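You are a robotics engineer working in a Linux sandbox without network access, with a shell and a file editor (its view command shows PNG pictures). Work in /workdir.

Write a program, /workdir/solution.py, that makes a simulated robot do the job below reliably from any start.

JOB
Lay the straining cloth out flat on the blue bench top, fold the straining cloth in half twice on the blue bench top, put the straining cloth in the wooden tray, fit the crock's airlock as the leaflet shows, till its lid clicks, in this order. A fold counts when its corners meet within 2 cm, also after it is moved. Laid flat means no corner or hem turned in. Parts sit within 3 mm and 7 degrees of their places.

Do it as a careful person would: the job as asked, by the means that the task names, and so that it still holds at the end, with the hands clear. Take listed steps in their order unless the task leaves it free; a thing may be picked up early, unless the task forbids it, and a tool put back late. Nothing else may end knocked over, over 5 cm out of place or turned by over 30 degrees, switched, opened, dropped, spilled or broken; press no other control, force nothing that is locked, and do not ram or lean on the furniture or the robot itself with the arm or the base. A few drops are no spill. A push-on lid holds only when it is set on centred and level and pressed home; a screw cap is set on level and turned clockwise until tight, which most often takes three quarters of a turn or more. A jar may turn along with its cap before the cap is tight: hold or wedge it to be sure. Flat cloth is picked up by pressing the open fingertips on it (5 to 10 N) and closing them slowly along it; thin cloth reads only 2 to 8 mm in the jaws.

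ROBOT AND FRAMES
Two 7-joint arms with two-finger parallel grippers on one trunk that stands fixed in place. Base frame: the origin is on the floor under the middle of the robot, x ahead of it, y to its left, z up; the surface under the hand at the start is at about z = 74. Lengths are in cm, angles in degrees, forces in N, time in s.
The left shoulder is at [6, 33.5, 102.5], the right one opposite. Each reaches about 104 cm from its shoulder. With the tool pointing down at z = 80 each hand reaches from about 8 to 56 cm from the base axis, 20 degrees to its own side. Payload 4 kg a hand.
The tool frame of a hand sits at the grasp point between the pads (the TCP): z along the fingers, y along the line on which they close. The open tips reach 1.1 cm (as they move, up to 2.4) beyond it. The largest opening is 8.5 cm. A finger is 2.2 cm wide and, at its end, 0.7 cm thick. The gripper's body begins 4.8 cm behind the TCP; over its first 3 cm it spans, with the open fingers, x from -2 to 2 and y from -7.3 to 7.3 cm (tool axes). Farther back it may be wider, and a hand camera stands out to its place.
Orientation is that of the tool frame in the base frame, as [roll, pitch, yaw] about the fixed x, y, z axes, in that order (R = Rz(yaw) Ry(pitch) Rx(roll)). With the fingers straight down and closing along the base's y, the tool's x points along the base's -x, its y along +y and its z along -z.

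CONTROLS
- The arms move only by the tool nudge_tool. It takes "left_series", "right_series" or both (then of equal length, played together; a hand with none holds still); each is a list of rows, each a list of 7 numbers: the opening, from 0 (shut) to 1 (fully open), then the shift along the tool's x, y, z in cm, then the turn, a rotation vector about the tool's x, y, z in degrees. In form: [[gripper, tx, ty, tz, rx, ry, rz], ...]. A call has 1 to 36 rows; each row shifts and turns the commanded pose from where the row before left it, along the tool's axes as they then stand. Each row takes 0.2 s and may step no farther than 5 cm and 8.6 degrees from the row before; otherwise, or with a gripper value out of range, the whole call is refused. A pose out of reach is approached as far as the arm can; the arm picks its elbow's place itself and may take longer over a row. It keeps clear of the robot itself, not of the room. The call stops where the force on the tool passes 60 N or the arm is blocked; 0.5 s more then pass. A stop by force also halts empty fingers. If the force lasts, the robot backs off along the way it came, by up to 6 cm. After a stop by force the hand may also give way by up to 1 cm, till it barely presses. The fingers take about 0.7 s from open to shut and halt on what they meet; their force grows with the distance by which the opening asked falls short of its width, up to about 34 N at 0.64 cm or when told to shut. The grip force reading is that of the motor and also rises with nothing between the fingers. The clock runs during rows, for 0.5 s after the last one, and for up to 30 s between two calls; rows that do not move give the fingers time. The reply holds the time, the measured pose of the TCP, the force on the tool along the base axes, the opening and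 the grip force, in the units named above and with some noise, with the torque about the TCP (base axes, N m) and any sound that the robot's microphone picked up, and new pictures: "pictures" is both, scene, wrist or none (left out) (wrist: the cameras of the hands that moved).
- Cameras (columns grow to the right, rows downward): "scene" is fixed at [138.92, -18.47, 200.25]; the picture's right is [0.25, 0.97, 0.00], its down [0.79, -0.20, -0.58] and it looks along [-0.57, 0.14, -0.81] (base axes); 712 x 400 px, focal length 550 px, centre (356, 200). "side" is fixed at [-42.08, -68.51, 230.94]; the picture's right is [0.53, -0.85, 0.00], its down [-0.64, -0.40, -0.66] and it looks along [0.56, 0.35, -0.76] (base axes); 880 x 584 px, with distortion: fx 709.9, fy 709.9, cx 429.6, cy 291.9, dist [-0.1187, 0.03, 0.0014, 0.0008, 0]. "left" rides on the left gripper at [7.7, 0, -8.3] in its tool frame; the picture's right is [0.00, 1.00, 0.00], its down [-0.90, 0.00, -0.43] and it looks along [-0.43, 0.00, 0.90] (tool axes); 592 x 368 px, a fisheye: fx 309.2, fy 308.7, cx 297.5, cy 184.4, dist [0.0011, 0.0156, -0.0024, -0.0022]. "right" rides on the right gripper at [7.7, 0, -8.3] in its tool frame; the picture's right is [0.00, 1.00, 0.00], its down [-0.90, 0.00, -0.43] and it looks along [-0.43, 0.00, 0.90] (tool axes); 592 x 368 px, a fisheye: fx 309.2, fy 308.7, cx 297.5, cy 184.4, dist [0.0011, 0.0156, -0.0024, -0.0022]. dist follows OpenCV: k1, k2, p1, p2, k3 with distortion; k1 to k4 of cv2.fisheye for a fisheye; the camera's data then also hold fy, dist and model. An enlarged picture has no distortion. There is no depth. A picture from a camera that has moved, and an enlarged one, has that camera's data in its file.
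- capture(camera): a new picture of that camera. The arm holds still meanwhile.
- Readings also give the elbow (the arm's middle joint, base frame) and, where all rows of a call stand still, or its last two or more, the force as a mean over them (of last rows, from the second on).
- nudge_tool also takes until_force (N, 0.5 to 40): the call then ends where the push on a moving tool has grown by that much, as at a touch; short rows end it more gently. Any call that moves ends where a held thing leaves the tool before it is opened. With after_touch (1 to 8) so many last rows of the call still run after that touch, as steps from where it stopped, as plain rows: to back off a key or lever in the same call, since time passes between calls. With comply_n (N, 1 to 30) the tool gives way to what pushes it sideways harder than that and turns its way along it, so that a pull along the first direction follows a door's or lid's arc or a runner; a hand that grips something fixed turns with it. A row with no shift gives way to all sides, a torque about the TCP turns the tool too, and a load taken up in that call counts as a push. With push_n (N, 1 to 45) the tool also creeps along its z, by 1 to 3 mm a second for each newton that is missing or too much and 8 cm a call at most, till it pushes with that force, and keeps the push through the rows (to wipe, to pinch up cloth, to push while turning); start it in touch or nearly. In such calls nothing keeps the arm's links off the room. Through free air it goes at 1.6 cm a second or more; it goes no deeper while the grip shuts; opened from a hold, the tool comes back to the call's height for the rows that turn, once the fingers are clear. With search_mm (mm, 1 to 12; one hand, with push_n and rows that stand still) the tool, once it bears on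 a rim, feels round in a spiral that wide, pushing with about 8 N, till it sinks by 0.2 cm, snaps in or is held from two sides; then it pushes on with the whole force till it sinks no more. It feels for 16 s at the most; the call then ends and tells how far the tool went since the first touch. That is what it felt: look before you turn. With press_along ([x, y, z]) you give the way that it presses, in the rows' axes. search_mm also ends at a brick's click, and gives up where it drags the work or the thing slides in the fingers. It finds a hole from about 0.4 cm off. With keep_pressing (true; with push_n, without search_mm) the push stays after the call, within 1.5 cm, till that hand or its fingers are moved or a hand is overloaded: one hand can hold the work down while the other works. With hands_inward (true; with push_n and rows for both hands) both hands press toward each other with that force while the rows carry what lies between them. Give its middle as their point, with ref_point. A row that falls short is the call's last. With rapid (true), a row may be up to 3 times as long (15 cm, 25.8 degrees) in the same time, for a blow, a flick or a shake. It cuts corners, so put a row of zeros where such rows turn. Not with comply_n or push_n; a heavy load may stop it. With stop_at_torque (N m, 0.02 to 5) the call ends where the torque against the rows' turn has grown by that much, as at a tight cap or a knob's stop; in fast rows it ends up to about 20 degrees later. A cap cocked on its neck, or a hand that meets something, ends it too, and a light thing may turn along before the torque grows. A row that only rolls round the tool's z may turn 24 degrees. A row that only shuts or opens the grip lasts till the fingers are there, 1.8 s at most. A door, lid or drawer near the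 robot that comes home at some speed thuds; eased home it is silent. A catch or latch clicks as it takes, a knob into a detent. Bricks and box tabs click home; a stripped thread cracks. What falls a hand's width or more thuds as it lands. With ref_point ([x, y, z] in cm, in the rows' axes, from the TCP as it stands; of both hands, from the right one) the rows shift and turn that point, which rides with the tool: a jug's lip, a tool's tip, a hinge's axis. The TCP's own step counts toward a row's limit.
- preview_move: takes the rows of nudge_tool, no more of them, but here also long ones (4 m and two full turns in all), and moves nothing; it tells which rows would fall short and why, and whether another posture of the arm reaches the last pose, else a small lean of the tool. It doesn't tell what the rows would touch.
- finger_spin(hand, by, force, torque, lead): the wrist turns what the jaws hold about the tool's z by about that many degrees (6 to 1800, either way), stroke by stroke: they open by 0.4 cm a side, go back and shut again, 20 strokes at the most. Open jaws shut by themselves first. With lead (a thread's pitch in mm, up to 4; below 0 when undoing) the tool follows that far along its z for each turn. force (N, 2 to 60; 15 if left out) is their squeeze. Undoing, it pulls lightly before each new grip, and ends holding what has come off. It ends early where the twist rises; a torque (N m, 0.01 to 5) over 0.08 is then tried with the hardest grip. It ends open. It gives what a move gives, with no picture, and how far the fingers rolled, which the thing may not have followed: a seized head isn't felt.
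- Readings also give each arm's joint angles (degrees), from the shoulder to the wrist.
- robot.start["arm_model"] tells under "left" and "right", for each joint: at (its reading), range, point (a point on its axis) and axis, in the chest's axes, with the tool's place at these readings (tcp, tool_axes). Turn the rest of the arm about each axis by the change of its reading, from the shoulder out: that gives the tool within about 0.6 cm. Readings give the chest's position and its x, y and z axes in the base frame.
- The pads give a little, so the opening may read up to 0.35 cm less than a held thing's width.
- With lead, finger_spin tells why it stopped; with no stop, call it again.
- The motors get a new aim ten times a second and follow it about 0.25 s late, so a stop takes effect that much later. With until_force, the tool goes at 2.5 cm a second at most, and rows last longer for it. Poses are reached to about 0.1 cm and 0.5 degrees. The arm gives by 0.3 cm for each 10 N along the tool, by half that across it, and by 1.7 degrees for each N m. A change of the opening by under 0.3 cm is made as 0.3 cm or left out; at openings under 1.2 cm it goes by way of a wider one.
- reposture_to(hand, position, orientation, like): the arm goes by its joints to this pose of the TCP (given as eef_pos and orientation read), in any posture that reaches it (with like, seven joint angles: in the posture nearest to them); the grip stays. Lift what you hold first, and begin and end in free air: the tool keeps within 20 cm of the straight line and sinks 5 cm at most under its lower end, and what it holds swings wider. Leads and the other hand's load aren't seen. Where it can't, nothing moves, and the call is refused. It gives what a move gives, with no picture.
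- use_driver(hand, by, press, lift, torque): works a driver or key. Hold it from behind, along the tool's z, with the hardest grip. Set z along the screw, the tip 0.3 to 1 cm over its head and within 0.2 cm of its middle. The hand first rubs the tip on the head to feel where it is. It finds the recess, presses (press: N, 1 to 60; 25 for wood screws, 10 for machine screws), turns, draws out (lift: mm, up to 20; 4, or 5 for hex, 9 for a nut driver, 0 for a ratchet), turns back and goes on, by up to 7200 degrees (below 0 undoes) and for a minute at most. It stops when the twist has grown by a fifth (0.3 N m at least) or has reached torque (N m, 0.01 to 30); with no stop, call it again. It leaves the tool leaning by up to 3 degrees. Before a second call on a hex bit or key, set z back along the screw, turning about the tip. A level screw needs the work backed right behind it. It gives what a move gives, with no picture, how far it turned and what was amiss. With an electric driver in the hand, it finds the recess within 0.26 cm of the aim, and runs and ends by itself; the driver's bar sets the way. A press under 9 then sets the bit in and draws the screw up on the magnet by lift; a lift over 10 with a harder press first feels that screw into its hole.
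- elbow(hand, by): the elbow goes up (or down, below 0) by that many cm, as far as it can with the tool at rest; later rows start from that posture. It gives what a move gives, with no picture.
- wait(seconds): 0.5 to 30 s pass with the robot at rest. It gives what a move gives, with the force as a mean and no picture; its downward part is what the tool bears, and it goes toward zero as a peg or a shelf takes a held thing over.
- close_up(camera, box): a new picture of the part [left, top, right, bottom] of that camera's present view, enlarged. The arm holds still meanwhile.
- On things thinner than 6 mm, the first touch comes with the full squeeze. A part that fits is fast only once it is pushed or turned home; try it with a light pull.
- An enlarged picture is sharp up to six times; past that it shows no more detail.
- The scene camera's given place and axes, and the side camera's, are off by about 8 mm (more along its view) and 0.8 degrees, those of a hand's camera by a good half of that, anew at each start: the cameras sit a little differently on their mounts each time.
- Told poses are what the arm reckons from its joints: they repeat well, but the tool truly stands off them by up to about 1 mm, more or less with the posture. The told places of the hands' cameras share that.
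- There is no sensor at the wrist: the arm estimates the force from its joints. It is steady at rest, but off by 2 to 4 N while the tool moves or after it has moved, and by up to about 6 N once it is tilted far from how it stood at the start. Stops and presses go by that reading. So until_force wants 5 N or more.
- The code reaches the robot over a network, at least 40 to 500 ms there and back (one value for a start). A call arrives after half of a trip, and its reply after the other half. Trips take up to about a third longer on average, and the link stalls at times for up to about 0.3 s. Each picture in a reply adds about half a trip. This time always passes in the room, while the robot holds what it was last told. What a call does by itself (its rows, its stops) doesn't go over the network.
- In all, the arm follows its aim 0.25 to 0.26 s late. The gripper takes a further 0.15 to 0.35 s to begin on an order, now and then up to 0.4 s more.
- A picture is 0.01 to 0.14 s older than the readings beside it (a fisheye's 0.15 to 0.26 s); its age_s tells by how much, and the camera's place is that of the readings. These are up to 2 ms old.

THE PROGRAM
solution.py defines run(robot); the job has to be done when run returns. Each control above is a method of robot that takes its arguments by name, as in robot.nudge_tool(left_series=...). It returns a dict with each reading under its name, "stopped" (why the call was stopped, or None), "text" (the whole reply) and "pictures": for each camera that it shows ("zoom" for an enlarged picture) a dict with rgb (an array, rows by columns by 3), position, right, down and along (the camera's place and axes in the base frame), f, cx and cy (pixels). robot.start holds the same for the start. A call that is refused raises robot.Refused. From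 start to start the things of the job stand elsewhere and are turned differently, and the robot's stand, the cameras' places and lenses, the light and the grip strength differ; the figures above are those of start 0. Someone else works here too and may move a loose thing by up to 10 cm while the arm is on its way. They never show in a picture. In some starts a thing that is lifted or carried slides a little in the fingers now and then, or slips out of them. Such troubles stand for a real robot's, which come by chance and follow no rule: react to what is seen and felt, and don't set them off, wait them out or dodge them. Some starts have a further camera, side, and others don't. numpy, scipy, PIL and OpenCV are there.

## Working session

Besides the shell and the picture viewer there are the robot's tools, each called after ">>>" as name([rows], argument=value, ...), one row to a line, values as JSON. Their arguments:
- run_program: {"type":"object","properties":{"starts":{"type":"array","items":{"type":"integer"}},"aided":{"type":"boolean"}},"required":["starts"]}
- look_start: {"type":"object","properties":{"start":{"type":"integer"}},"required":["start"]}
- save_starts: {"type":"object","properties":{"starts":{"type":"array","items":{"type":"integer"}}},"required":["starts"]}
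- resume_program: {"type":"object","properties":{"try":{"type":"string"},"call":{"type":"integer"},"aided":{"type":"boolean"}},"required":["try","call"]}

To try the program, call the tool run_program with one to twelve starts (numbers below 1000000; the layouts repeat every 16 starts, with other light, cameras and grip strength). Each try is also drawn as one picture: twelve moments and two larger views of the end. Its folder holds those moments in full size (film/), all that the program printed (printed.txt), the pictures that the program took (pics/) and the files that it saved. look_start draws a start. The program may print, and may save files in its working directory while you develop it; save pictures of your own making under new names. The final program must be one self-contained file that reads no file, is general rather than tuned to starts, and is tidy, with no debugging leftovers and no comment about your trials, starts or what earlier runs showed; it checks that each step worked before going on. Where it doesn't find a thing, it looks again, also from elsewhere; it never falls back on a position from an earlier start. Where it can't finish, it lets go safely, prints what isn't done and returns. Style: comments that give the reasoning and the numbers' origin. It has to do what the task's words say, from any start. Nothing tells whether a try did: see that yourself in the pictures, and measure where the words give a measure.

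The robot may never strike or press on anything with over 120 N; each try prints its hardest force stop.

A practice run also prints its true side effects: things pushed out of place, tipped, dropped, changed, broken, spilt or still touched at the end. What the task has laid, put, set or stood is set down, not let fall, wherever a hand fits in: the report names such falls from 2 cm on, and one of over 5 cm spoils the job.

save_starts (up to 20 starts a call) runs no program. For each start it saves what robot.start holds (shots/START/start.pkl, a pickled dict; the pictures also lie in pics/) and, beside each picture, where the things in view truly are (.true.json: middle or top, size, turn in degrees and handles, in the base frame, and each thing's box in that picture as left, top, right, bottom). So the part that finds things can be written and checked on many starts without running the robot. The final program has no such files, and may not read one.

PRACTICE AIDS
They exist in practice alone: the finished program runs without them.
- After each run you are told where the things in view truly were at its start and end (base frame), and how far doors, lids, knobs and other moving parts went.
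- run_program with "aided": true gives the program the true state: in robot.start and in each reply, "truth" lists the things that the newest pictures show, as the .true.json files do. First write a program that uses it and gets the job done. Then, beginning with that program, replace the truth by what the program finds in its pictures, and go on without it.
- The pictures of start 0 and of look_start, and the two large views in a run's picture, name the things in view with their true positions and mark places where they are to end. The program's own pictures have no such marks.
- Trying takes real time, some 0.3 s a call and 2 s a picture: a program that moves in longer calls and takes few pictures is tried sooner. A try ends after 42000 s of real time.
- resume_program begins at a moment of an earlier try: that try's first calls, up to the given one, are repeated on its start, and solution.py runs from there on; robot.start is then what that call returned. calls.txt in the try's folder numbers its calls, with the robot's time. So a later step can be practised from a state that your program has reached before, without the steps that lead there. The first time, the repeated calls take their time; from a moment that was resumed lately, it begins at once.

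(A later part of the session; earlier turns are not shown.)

>>> run_program(starts=[2,3,7,11,4,12,0,9,5,14,51,55], aided=true)

```text
start 2: the program ran to its end; ended at 681 s after 345 calls; force stops 0; side effects: none; picture: runs/020_start2/film.png
truly, at the start (base frame, cm): straining cloth middle [54.4, -10.2, 76.0], its own corners [[45.7, -6.3, 74.1], [44.2, -15.3, 77.3], [58.0, -20.3, 74.1], [63.6, 2.7, 74.1]], 29% lying open; blue bench top top [72.0, -4.9, 74.0], turned -90.0 degrees; wooden tray top [60.4, -44.0, 74.4], turned -63.0 degrees; cider crock middle [74.3, 15.8, 81.6], turned 157.0 degrees; green neck ring middle [55.9, 20.1, 74.5], turned 99.0 degrees; rubber bung middle [60.6, 29.5, 75.4], turned -63.0 degrees; airlock cup middle [50.2, 14.8, 75.7], turned 83.0 degrees; yellow float middle [64.0, 35.2, 76.0], turned 131.0 degrees; red airlock lid middle [62.7, 42.4, 75.1], turned -14.0 degrees; drilled block middle [45.5, 36.1, 75.5], turned -90.0 degrees
truly, at the end (base frame, cm): straining cloth middle [66.5, -14.4, 74.5], its own corners [[74.3, -5.4, 74.1], [74.3, -5.8, 74.3], [73.6, -5.8, 74.4], [74.3, -5.6, 74.9]], 25% lying open; blue bench top top [72.0, -4.9, 74.0], turned -90.0 degrees; wooden tray top [91.8, -55.0, 74.4], turned -90.0 degrees; cider crock middle [74.3, 15.8, 81.6], turned 157.0 degrees; green neck ring middle [55.9, 20.1, 74.5], turned 99.0 degrees; rubber bung middle [60.6, 29.5, 75.4], turned -63.0 degrees; airlock cup middle [50.2, 14.8, 75.7], turned 83.0 degrees; yellow float middle [64.0, 35.2, 76.0], turned 131.0 degrees; red airlock lid middle [62.7, 42.4, 75.1], turned -14.0 degrees; drilled block middle [45.5, 36.1, 75.5], turned -90.0 degrees

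start 3: the program ran to its end; ended at 578 s after 291 calls; force stops 0; side effects: none; picture: runs/020_start3/film.png
truly, at the start (base frame, cm): straining cloth middle [57.8, -1.9, 76.2], its own corners [[50.2, 4.1, 74.1], [47.2, -5.3, 76.2], [59.1, -11.5, 74.1], [57.9, 4.8, 76.3]], 23% lying open; blue bench top top [72.0, -4.9, 74.0], turned -90.0 degrees; wooden tray top [62.3, -39.1, 74.4], turned -114.0 degrees; cider crock middle [71.4, 21.3, 81.6], turned -75.0 degrees; green neck ring middle [47.1, 11.1, 74.5], turned 108.0 degrees; rubber bung middle [60.1, 36.0, 75.4], turned -54.0 degrees; airlock cup middle [64.5, 46.6, 77.5], turned 21.0 degrees; yellow float middle [51.4, 26.3, 76.0], turned -74.0 degrees; red airlock lid middle [53.3, 46.1, 75.1], turned -59.0 degrees; wooden tray middle [62.3, -39.1, 75.7], turned -114.0 degrees; drilled block middle [45.5, 36.1, 75.5], turned -90.0 degrees
truly, at the end (base frame, cm): straining cloth middle [65.0, -39.3, 75.1], its own corners [[76.2, -34.5, 74.6], [75.0, -33.7, 75.0], [75.5, -34.2, 75.3], [75.9, -34.5, 74.5]], 25% lying open; blue bench top top [72.0, -4.9, 74.0], turned -90.0 degrees; wooden tray top [62.1, -39.4, 74.4], turned -114.0 degrees; cider crock middle [71.4, 21.3, 81.6], turned -75.0 degrees; green neck ring middle [47.1, 11.1, 74.5], turned 108.0 degrees; rubber bung middle [60.1, 36.0, 75.4], turned -54.0 degrees; airlock cup middle [64.5, 46.6, 77.5], turned 21.0 degrees; yellow float middle [51.4, 26.3, 76.0], turned -74.0 degrees; red airlock lid middle [53.3, 46.1, 75.1], turned -59.0 degrees; drilled block middle [45.5, 36.1, 75.5], turned -90.0 degrees; wooden tray middle [62.1, -39.4, 75.7], turned -114.0 degrees

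start 7: the program ran to its end; ended at 679 s after 274 calls; force stops 0; side effects: none; picture: runs/020_start7/film.png
truly, at the start (base frame, cm): straining cloth middle [58.1, 9.5, 76.1], its own corners [[50.3, 13.6, 74.1], [47.1, 5.1, 75.0], [62.4, -2.1, 74.1], [58.1, 13.5, 77.2]], 24% lying open; blue bench top top [77.0, 5.1, 74.0], turned -90.0 degrees; wooden tray top [70.4, -31.6, 74.4], turned -63.0 degrees; cider crock middle [70.5, 38.8, 81.6], turned -137.0 degrees; green neck ring middle [56.1, 38.1, 74.5], turned 173.0 degrees; rubber bung middle [54.9, 57.5, 75.4], turned 16.0 degrees; airlock cup middle [55.3, 25.8, 75.7], turned -164.0 degrees; yellow float middle [57.1, 21.6, 76.0], turned 119.0 degrees; red airlock lid middle [67.2, 55.2, 75.1], turned -23.0 degrees; drilled block middle [50.5, 46.1, 75.5], turned -90.0 degrees
truly, at the end (base frame, cm): straining cloth middle [72.7, -4.6, 75.1], its own corners [[61.5, -16.5, 74.9], [54.7, -7.4, 74.1], [81.5, 13.3, 74.1], [72.1, 4.3, 74.2]], 40% lying open; blue bench top top [77.0, 5.1, 74.0], turned -90.0 degrees; wooden tray top [70.6, -31.1, 74.4], turned -64.0 degrees; cider crock middle [70.5, 38.8, 81.6], turned -137.0 degrees; green neck ring middle [56.1, 38.1, 74.5], turned 173.0 degrees; rubber bung middle [54.9, 57.5, 75.4], turned 16.0 degrees; airlock cup middle [55.3, 25.8, 75.7], turned -164.0 degrees; yellow float middle [57.1, 21.6, 76.0], turned 119.0 degrees; red airlock lid middle [67.2, 55.2, 75.1], turned -23.0 degrees; drilled block middle [50.5, 46.1, 75.5], turned -90.0 degrees; wooden tray middle [70.6, -31.1, 75.7], turned -64.0 degrees

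start 11: the program ran to its end; ended at 456 s after 234 calls; force stops 0; side effects: none; picture: runs/020_start11/film.png
truly, at the start (base frame, cm): straining cloth middle [50.9, -17.3, 76.0], its own corners [[44.8, -9.6, 74.1], [40.7, -20.8, 75.3], [51.9, -28.4, 74.1], [67.4, -10.0, 74.1]], 28% lying open; blue bench top top [67.0, -14.9, 74.0], turned -90.0 degrees; wooden tray top [53.0, -43.3, 74.4], turned -102.0 degrees; cider crock middle [69.7, 7.4, 81.6], turned -26.0 degrees; green neck ring middle [46.3, 34.5, 74.5], turned 172.0 degrees; rubber bung middle [57.3, 34.2, 75.4], turned -58.0 degrees; airlock cup middle [49.8, -0.1, 77.5], turned 157.0 degrees; yellow float middle [57.2, 24.3, 76.0], turned 123.0 degrees; red airlock lid middle [49.4, 8.1, 75.1], turned 70.0 degrees; drilled block middle [40.5, 26.1, 75.5], turned -90.0 degrees; wooden tray middle [53.0, -43.3, 75.7], turned -102.0 degrees
truly, at the end (base frame, cm): straining cloth middle [56.7, -43.4, 75.0], its own corners [[65.2, -36.1, 74.5], [64.5, -36.4, 75.3], [64.0, -35.5, 75.4], [65.1, -35.8, 75.3]], 23% lying open; blue bench top top [67.0, -14.9, 74.0], turned -90.0 degrees; wooden tray top [52.9, -43.6, 74.4], turned -102.0 degrees; cider crock middle [69.7, 7.4, 81.6], turned -26.0 degrees; green neck ring middle [46.3, 34.5, 74.5], turned 172.0 degrees; rubber bung middle [57.3, 34.2, 75.4], turned -58.0 degrees; airlock cup middle [49.8, -0.1, 77.5], turned 157.0 degrees; yellow float middle [57.2, 24.3, 76.0], turned 123.0 degrees; red airlock lid middle [49.4, 8.1, 75.1], turned 70.0 degrees; drilled block middle [40.5, 26.1, 75.5], turned -90.0 degrees; wooden tray middle [52.9, -43.6, 75.7], turned -102.0 degrees

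start 4: the program ran to its end; ended at 444 s after 236 calls; force stops 0; side effects: none; picture: runs/020_start4/film.png
truly, at the start (base frame, cm): straining cloth middle [55.4, 0.8, 75.9], its own corners [[48.2, 7.1, 74.1], [43.9, -2.7, 75.1], [55.7, -9.5, 74.1], [66.9, 6.8, 74.1]], 29% lying open; blue bench top top [72.0, 0.1, 74.0], turned -90.0 degrees; wooden tray top [57.8, -32.9, 74.4], turned -94.0 degrees; cider crock middle [73.3, 20.7, 81.6], turned 149.0 degrees; green neck ring middle [50.2, 16.3, 74.5], turned -139.0 degrees; rubber bung middle [69.1, 45.4, 75.4], turned -175.0 degrees; airlock cup middle [59.9, 31.8, 77.5], turned -69.0 degrees; yellow float middle [58.6, 25.2, 76.0], turned -151.0 degrees; red airlock lid middle [56.1, 43.5, 75.1], turned -17.0 degrees; drilled block middle [45.5, 41.1, 75.5], turned -90.0 degrees; wooden tray middle [57.8, -32.9, 75.7], turned -94.0 degrees
truly, at the end (base frame, cm): straining cloth middle [60.8, -31.8, 75.0], its own corners [[69.6, -24.7, 74.5], [68.5, -24.2, 76.0], [68.0, -24.0, 76.0], [69.4, -24.3, 74.6]], 24% lying open; blue bench top top [72.0, 0.1, 74.0], turned -90.0 degrees; wooden tray top [58.0, -33.5, 74.4], turned -93.0 degrees; cider crock middle [73.3, 20.7, 81.6], turned 149.0 degrees; green neck ring middle [50.2, 16.3, 74.5], turned -139.0 degrees; rubber bung middle [69.1, 45.4, 75.4], turned -175.0 degrees; airlock cup middle [59.9, 31.8, 77.5], turned -69.0 degrees; yellow float middle [58.6, 25.2, 76.0], turned -151.0 degrees; red airlock lid middle [56.1, 43.5, 75.1], turned -17.0 degrees; drilled block middle [45.5, 41.1, 75.5], turned -90.0 degrees; wooden tray middle [58.0, -33.5, 75.7], turned -93.0 degrees

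start 12: the program ran to its end; ended at 533 s after 273 calls; force stops 0; side effects: none; picture: runs/020_start12/film.png
truly, at the start (base frame, cm): straining cloth middle [65.4, -8.4, 76.0], its own corners [[58.0, -1.4, 74.1], [53.0, -10.4, 75.5], [65.7, -21.6, 74.1], [77.4, -1.4, 74.1]], 29% lying open; blue bench top top [77.0, -9.9, 74.0], turned -90.0 degrees; wooden tray top [73.8, -43.1, 74.4], turned -89.0 degrees; cider crock middle [72.3, 18.3, 81.6], turned -85.0 degrees; green neck ring middle [58.4, 27.7, 74.5], turned -6.0 degrees; rubber bung middle [59.2, 17.2, 75.4], turned 114.0 degrees; airlock cup middle [71.9, 37.9, 77.5], turned 16.0 degrees; yellow float middle [47.8, 37.1, 76.0], turned 102.0 degrees; red airlock lid middle [60.5, 44.2, 75.1], turned 139.0 degrees; drilled block middle [50.5, 31.1, 75.5], turned -90.0 degrees
truly, at the end (base frame, cm): straining cloth middle [75.9, -42.2, 75.0], its own corners [[85.5, -34.2, 76.5], [80.3, -33.8, 74.8], [83.8, -34.6, 75.3], [83.6, -34.2, 74.5]], 25% lying open; blue bench top top [77.0, -9.9, 74.0], turned -90.0 degrees; wooden tray top [73.5, -43.1, 74.4], turned -89.0 degrees; cider crock middle [72.3, 18.3, 81.6], turned -85.0 degrees; green neck ring middle [58.4, 27.7, 74.5], turned -6.0 degrees; rubber bung middle [59.2, 17.2, 75.4], turned 114.0 degrees; airlock cup middle [71.9, 37.9, 77.5], turned 16.0 degrees; yellow float middle [47.8, 37.1, 76.0], turned 102.0 degrees; red airlock lid middle [60.5, 44.2, 75.1], turned 139.0 degrees; drilled block middle [50.5, 31.1, 75.5], turned -90.0 degrees; wooden tray middle [73.5, -43.1, 75.7], turned -89.0 degrees

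start 0: the program ran to its end; ended at 576 s after 275 calls; force stops 0; side effects: none; picture: runs/020_start0/film.png
truly, at the start (base frame, cm): straining cloth middle [51.3, -13.0, 76.1], its own corners [[45.2, -5.8, 74.1], [41.4, -16.4, 74.7], [50.7, -24.7, 74.1], [53.1, -5.4, 75.2]], 23% lying open; blue bench top top [72.0, -9.9, 74.0], turned -90.0 degrees; wooden tray top [65.2, -36.8, 74.4], turned -82.0 degrees; cider crock middle [62.9, 17.5, 81.6], turned -142.0 degrees; green neck ring middle [42.8, 41.2, 74.5], turned -165.0 degrees; rubber bung middle [54.8, 31.9, 75.4], turned 72.0 degrees; airlock cup middle [47.1, 22.2, 77.5], turned 139.0 degrees; yellow float middle [61.8, 4.2, 76.0], turned -25.0 degrees; red airlock lid middle [57.8, 41.7, 75.1], turned 44.0 degrees; drilled block middle [45.5, 31.1, 75.5], turned -90.0 degrees; wooden tray middle [65.2, -36.8, 75.7], turned -82.0 degrees
truly, at the end (base frame, cm): straining cloth middle [67.8, -36.0, 75.0], its own corners [[72.3, -25.7, 76.2], [72.0, -25.6, 76.1], [72.7, -25.6, 75.7], [74.0, -25.9, 75.2]], 24% lying open; blue bench top top [72.0, -9.9, 74.0], turned -90.0 degrees; wooden tray top [65.4, -37.2, 74.4], turned -82.0 degrees; cider crock middle [62.9, 17.5, 81.6], turned -142.0 degrees; green neck ring middle [42.8, 41.2, 74.5], turned -165.0 degrees; rubber bung middle [54.8, 31.9, 75.4], turned 72.0 degrees; airlock cup middle [47.1, 22.2, 77.5], turned 139.0 degrees; yellow float middle [61.8, 4.2, 76.0], turned -25.0 degrees; red airlock lid middle [57.8, 41.7, 75.1], turned 44.0 degrees; drilled block middle [45.5, 31.1, 75.5], turned -90.0 degrees; wooden tray middle [65.4, -37.2, 75.7], turned -82.0 degrees; airlock leaflet middle [87.3,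 25.0, 87.3], turned -105.0 degrees

start 9: the program ran to its end; ended at 590 s after 274 calls; force stops 0; side effects: none; picture: runs/020_start9/film.png
truly, at the start (base frame, cm): straining cloth middle [62.7, -8.9, 75.9], its own corners [[54.6, -5.9, 74.1], [53.5, -15.1, 75.2], [69.6, -15.1, 74.1], [62.3, -5.8, 77.5]], 25% lying open; blue bench top top [72.0, -9.9, 74.0], turned -90.0 degrees; wooden tray top [64.2, -51.4, 74.4], turned -71.0 degrees; cider crock middle [73.4, 18.1, 81.6], turned 141.0 degrees; green neck ring middle [61.3, 39.7, 74.5], turned -101.0 degrees; rubber bung middle [56.4, 29.4, 75.4], turned -124.0 degrees; airlock cup middle [72.1, 35.0, 77.5], turned -158.0 degrees; yellow float middle [40.8, 22.2, 76.0], turned 87.0 degrees; red airlock lid middle [60.4, 19.6, 75.1], turned -32.0 degrees; drilled block middle [45.5, 31.1, 75.5], turned -90.0 degrees
truly, at the end (base frame, cm): straining cloth middle [65.7, -51.2, 75.2], its own corners [[69.5, -39.2, 74.6], [62.0, -57.6, 74.5], [71.4, -39.7, 74.7], [71.1, -39.0, 74.7]], 25% lying open; blue bench top top [72.0, -9.9, 74.0], turned -90.0 degrees; wooden tray top [64.5, -51.8, 74.4], turned -71.0 degrees; cider crock middle [73.4, 18.1, 81.6], turned 141.0 degrees; green neck ring middle [61.3, 39.7, 74.5], turned -101.0 degrees; rubber bung middle [56.4, 29.4, 75.4], turned -124.0 degrees; airlock cup middle [72.1, 35.0, 77.5], turned -158.0 degrees; yellow float middle [40.8, 22.2, 76.0], turned 87.0 degrees; red airlock lid middle [60.4, 19.6, 75.1], turned -32.0 degrees; drilled block middle [45.5, 31.1, 75.5], turned -90.0 degrees; wooden tray middle [64.5, -51.8, 75.7], turned -71.0 degrees

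start 5: the program ran to its end; ended at 599 s after 284 calls; force stops 0; side effects: none; picture: runs/020_start5/film.png
truly, at the start (base frame, cm): straining cloth middle [53.7, -0.9, 75.8], its own corners [[45.0, 3.2, 74.1], [43.0, -6.2, 76.1], [56.5, -12.4, 74.1], [65.0, 12.4, 74.1]], 32% lying open; blue bench top top [72.0, 0.1, 74.0], turned -90.0 degrees; wooden tray top [58.2, -33.1, 74.4], turned -102.0 degrees; cider crock middle [69.8, 44.1, 81.6], turned 91.0 degrees; green neck ring middle [49.8, 29.3, 74.5], turned 175.0 degrees; rubber bung middle [58.3, 52.4, 75.4], turned 16.0 degrees; airlock cup middle [66.3, 14.4, 77.5], turned 80.0 degrees; yellow float middle [69.4, 24.7, 76.0], turned 40.0 degrees; red airlock lid middle [52.3, 22.2, 75.1], turned -99.0 degrees; drilled block middle [45.5, 41.1, 75.5], turned -90.0 degrees; wooden tray middle [58.2, -33.1, 75.7], turned -102.0 degrees
truly, at the end (base frame, cm): straining cloth middle [60.6, -33.0, 75.0], its own corners [[68.3, -26.6, 74.8], [69.3, -24.9, 74.7], [68.8, -25.0, 75.3], [68.6, -25.0, 75.2]], 25% lying open; blue bench top top [72.0, 0.1, 74.0], turned -90.0 degrees; wooden tray top [58.1, -33.3, 74.4], turned -102.0 degrees; cider crock middle [69.8, 44.1, 81.6], turned 91.0 degrees; green neck ring middle [49.8, 29.3, 74.5], turned 175.0 degrees; rubber bung middle [58.3, 52.4, 75.4], turned 16.0 degrees; airlock cup middle [66.3, 14.4, 77.5], turned 80.0 degrees; yellow float middle [69.4, 24.7, 76.0], turned 40.0 degrees; red airlock lid middle [52.3, 22.2, 75.1], turned -99.0 degrees; drilled block middle [45.5, 41.1, 75.5], turned -90.0 degrees; wooden tray middle [58.1, -33.3, 75.7], turned -102.0 degrees

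start 14: the program ran to its end; ended at 682 s after 356 calls; force stops 0; side effects: none; picture: runs/020_start14/film.png
truly, at the start (base frame, cm): straining cloth middle [58.0, -6.4, 76.0], its own corners [[55.2, 2.0, 74.1], [47.2, -4.5, 74.3], [55.0, -16.2, 74.1], [63.0, -7.8, 80.3]], 24% lying open; blue bench top top [77.0, -4.9, 74.0], turned -90.0 degrees; wooden tray top [70.7, -47.9, 74.4], turned -100.0 degrees; cider crock middle [68.7, 12.4, 81.6], turned 54.0 degrees; green neck ring middle [67.8, 36.2, 74.5], turned -94.0 degrees; rubber bung middle [49.8, 49.2, 75.4], turned -130.0 degrees; airlock cup middle [50.2, 23.8, 77.5], turned -27.0 degrees; yellow float middle [68.2, 42.7, 76.0], turned 22.0 degrees; red airlock lid middle [62.8, 27.1, 75.1], turned 17.0 degrees; drilled block middle [50.5, 36.1, 75.5], turned -90.0 degrees
truly, at the end (base frame, cm): straining cloth middle [80.8, -25.5, 75.8], its own corners [[81.6, -27.9, 74.7], [83.9, -26.7, 74.4], [82.0, -33.3, 74.1], [82.8, -30.7, 74.1]], 15% lying open; blue bench top top [77.0, -4.9, 74.0], turned -90.0 degrees; wooden tray top [70.7, -48.4, 74.4], turned -100.0 degrees; cider crock middle [68.4, 13.3, 81.6], turned 56.0 degrees; green neck ring middle [67.8, 36.2, 74.5], turned -94.0 degrees; airlock cup middle [50.2, 23.8, 77.5], turned -27.0 degrees; yellow float middle [68.2, 42.7, 76.0], turned 22.0 degrees; red airlock lid middle [62.8, 27.1, 75.1], turned 17.0 degrees; wooden tray middle [70.7, -48.4, 75.7], turned -100.0 degrees; drilled block middle [50.5, 36.1, 75.5], turned -90.0 degrees

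start 51: the program ran to its end; ended at 467 s after 258 calls; force stops 0; side effects: none; picture: runs/020_start51/film.png
truly, at the start (base frame, cm): straining cloth middle [57.8, -1.9, 76.2], its own corners [[50.2, 4.1, 74.1], [47.2, -5.3, 76.2], [59.1, -11.5, 74.1], [57.9, 4.8, 76.3]], 23% lying open; blue bench top top [72.0, -4.9, 74.0], turned -90.0 degrees; wooden tray top [62.3, -39.1, 74.4], turned -114.0 degrees; cider crock middle [71.4, 21.3, 81.6], turned -75.0 degrees; green neck ring middle [47.1, 11.1, 74.5], turned 108.0 degrees; rubber bung middle [60.1, 36.0, 75.4], turned -54.0 degrees; airlock cup middle [64.5, 46.6, 77.5], turned 21.0 degrees; yellow float middle [51.4, 26.3, 76.0], turned -74.0 degrees; red airlock lid middle [53.3, 46.1, 75.1], turned -59.0 degrees; drilled block middle [45.5, 36.1, 75.5], turned -90.0 degrees
truly, at the end (base frame, cm): straining cloth middle [64.4, -39.2, 75.2], its own corners [[74.9, -36.4, 75.0], [74.2, -34.8, 76.7], [74.2, -34.9, 77.3], [75.2, -35.2, 75.2]], 25% lying open; blue bench top top [72.0, -4.9, 74.0], turned -90.0 degrees; wooden tray top [62.2, -39.4, 74.4], turned -114.0 degrees; cider crock middle [71.4, 21.3, 81.6], turned -75.0 degrees; green neck ring middle [47.1, 11.1, 74.5], turned 108.0 degrees; rubber bung middle [60.1, 36.0, 75.4], turned -54.0 degrees; airlock cup middle [64.5, 46.6, 77.5], turned 21.0 degrees; yellow float middle [51.4, 26.3, 76.0], turned -74.0 degrees; red airlock lid middle [53.3, 46.1, 75.1], turned -59.0 degrees; drilled block middle [45.5, 36.1, 75.5], turned -90.0 degrees; wooden tray middle [62.2, -39.4, 75.7], turned -114.0 degrees

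start 55: the program ran to its end; ended at 680 s after 342 calls; force stops 0; side effects: none; picture: runs/020_start55/film.png
truly, at the start (base frame, cm): straining cloth middle [58.1, 9.5, 76.1], its own corners [[50.3, 13.6, 74.1], [47.1, 5.1, 75.0], [62.4, -2.1, 74.1], [58.1, 13.5, 77.2]], 24% lying open; blue bench top top [77.0, 5.1, 74.0], turned -90.0 degrees; wooden tray top [70.4, -31.6, 74.4], turned -63.0 degrees; cider crock middle [70.5, 38.8, 81.6], turned -137.0 degrees; green neck ring middle [56.1, 38.1, 74.5], turned 173.0 degrees; rubber bung middle [54.9, 57.5, 75.4], turned 16.0 degrees; airlock cup middle [55.3, 25.8, 75.7], turned -164.0 degrees; yellow float middle [57.1, 21.6, 76.0], turned 119.0 degrees; red airlock lid middle [67.2, 55.2, 75.1], turned -23.0 degrees; drilled block middle [50.5, 46.1, 75.5], turned -90.0 degrees; wooden tray middle [70.4, -31.6, 75.7], turned -63.0 degrees
truly, at the end (base frame, cm): straining cloth middle [62.8, -8.2, 74.1], its own corners [[43.5, -25.2, 75.1], [43.4, 8.2, 75.5], [82.7, 9.2, 74.1], [82.5, -24.6, 75.4]], 100% lying open; blue bench top top [77.0, 5.1, 74.0], turned -90.0 degrees; wooden tray top [97.5, -45.5, 74.4], turned -90.0 degrees; cider crock middle [70.5, 38.8, 81.6], turned -137.0 degrees; green neck ring middle [56.1, 38.1, 74.5], turned 173.0 degrees; rubber bung middle [54.9, 57.5, 75.4], turned 16.0 degrees; airlock cup middle [55.3, 25.8, 75.7], turned -164.0 degrees; yellow float middle [57.1, 21.6, 76.0], turned 119.0 degrees; red airlock lid middle [67.2, 55.2, 75.1], turned -23.0 degrees; drilled block middle [50.5, 46.1, 75.5], turned -90.0 degrees
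```

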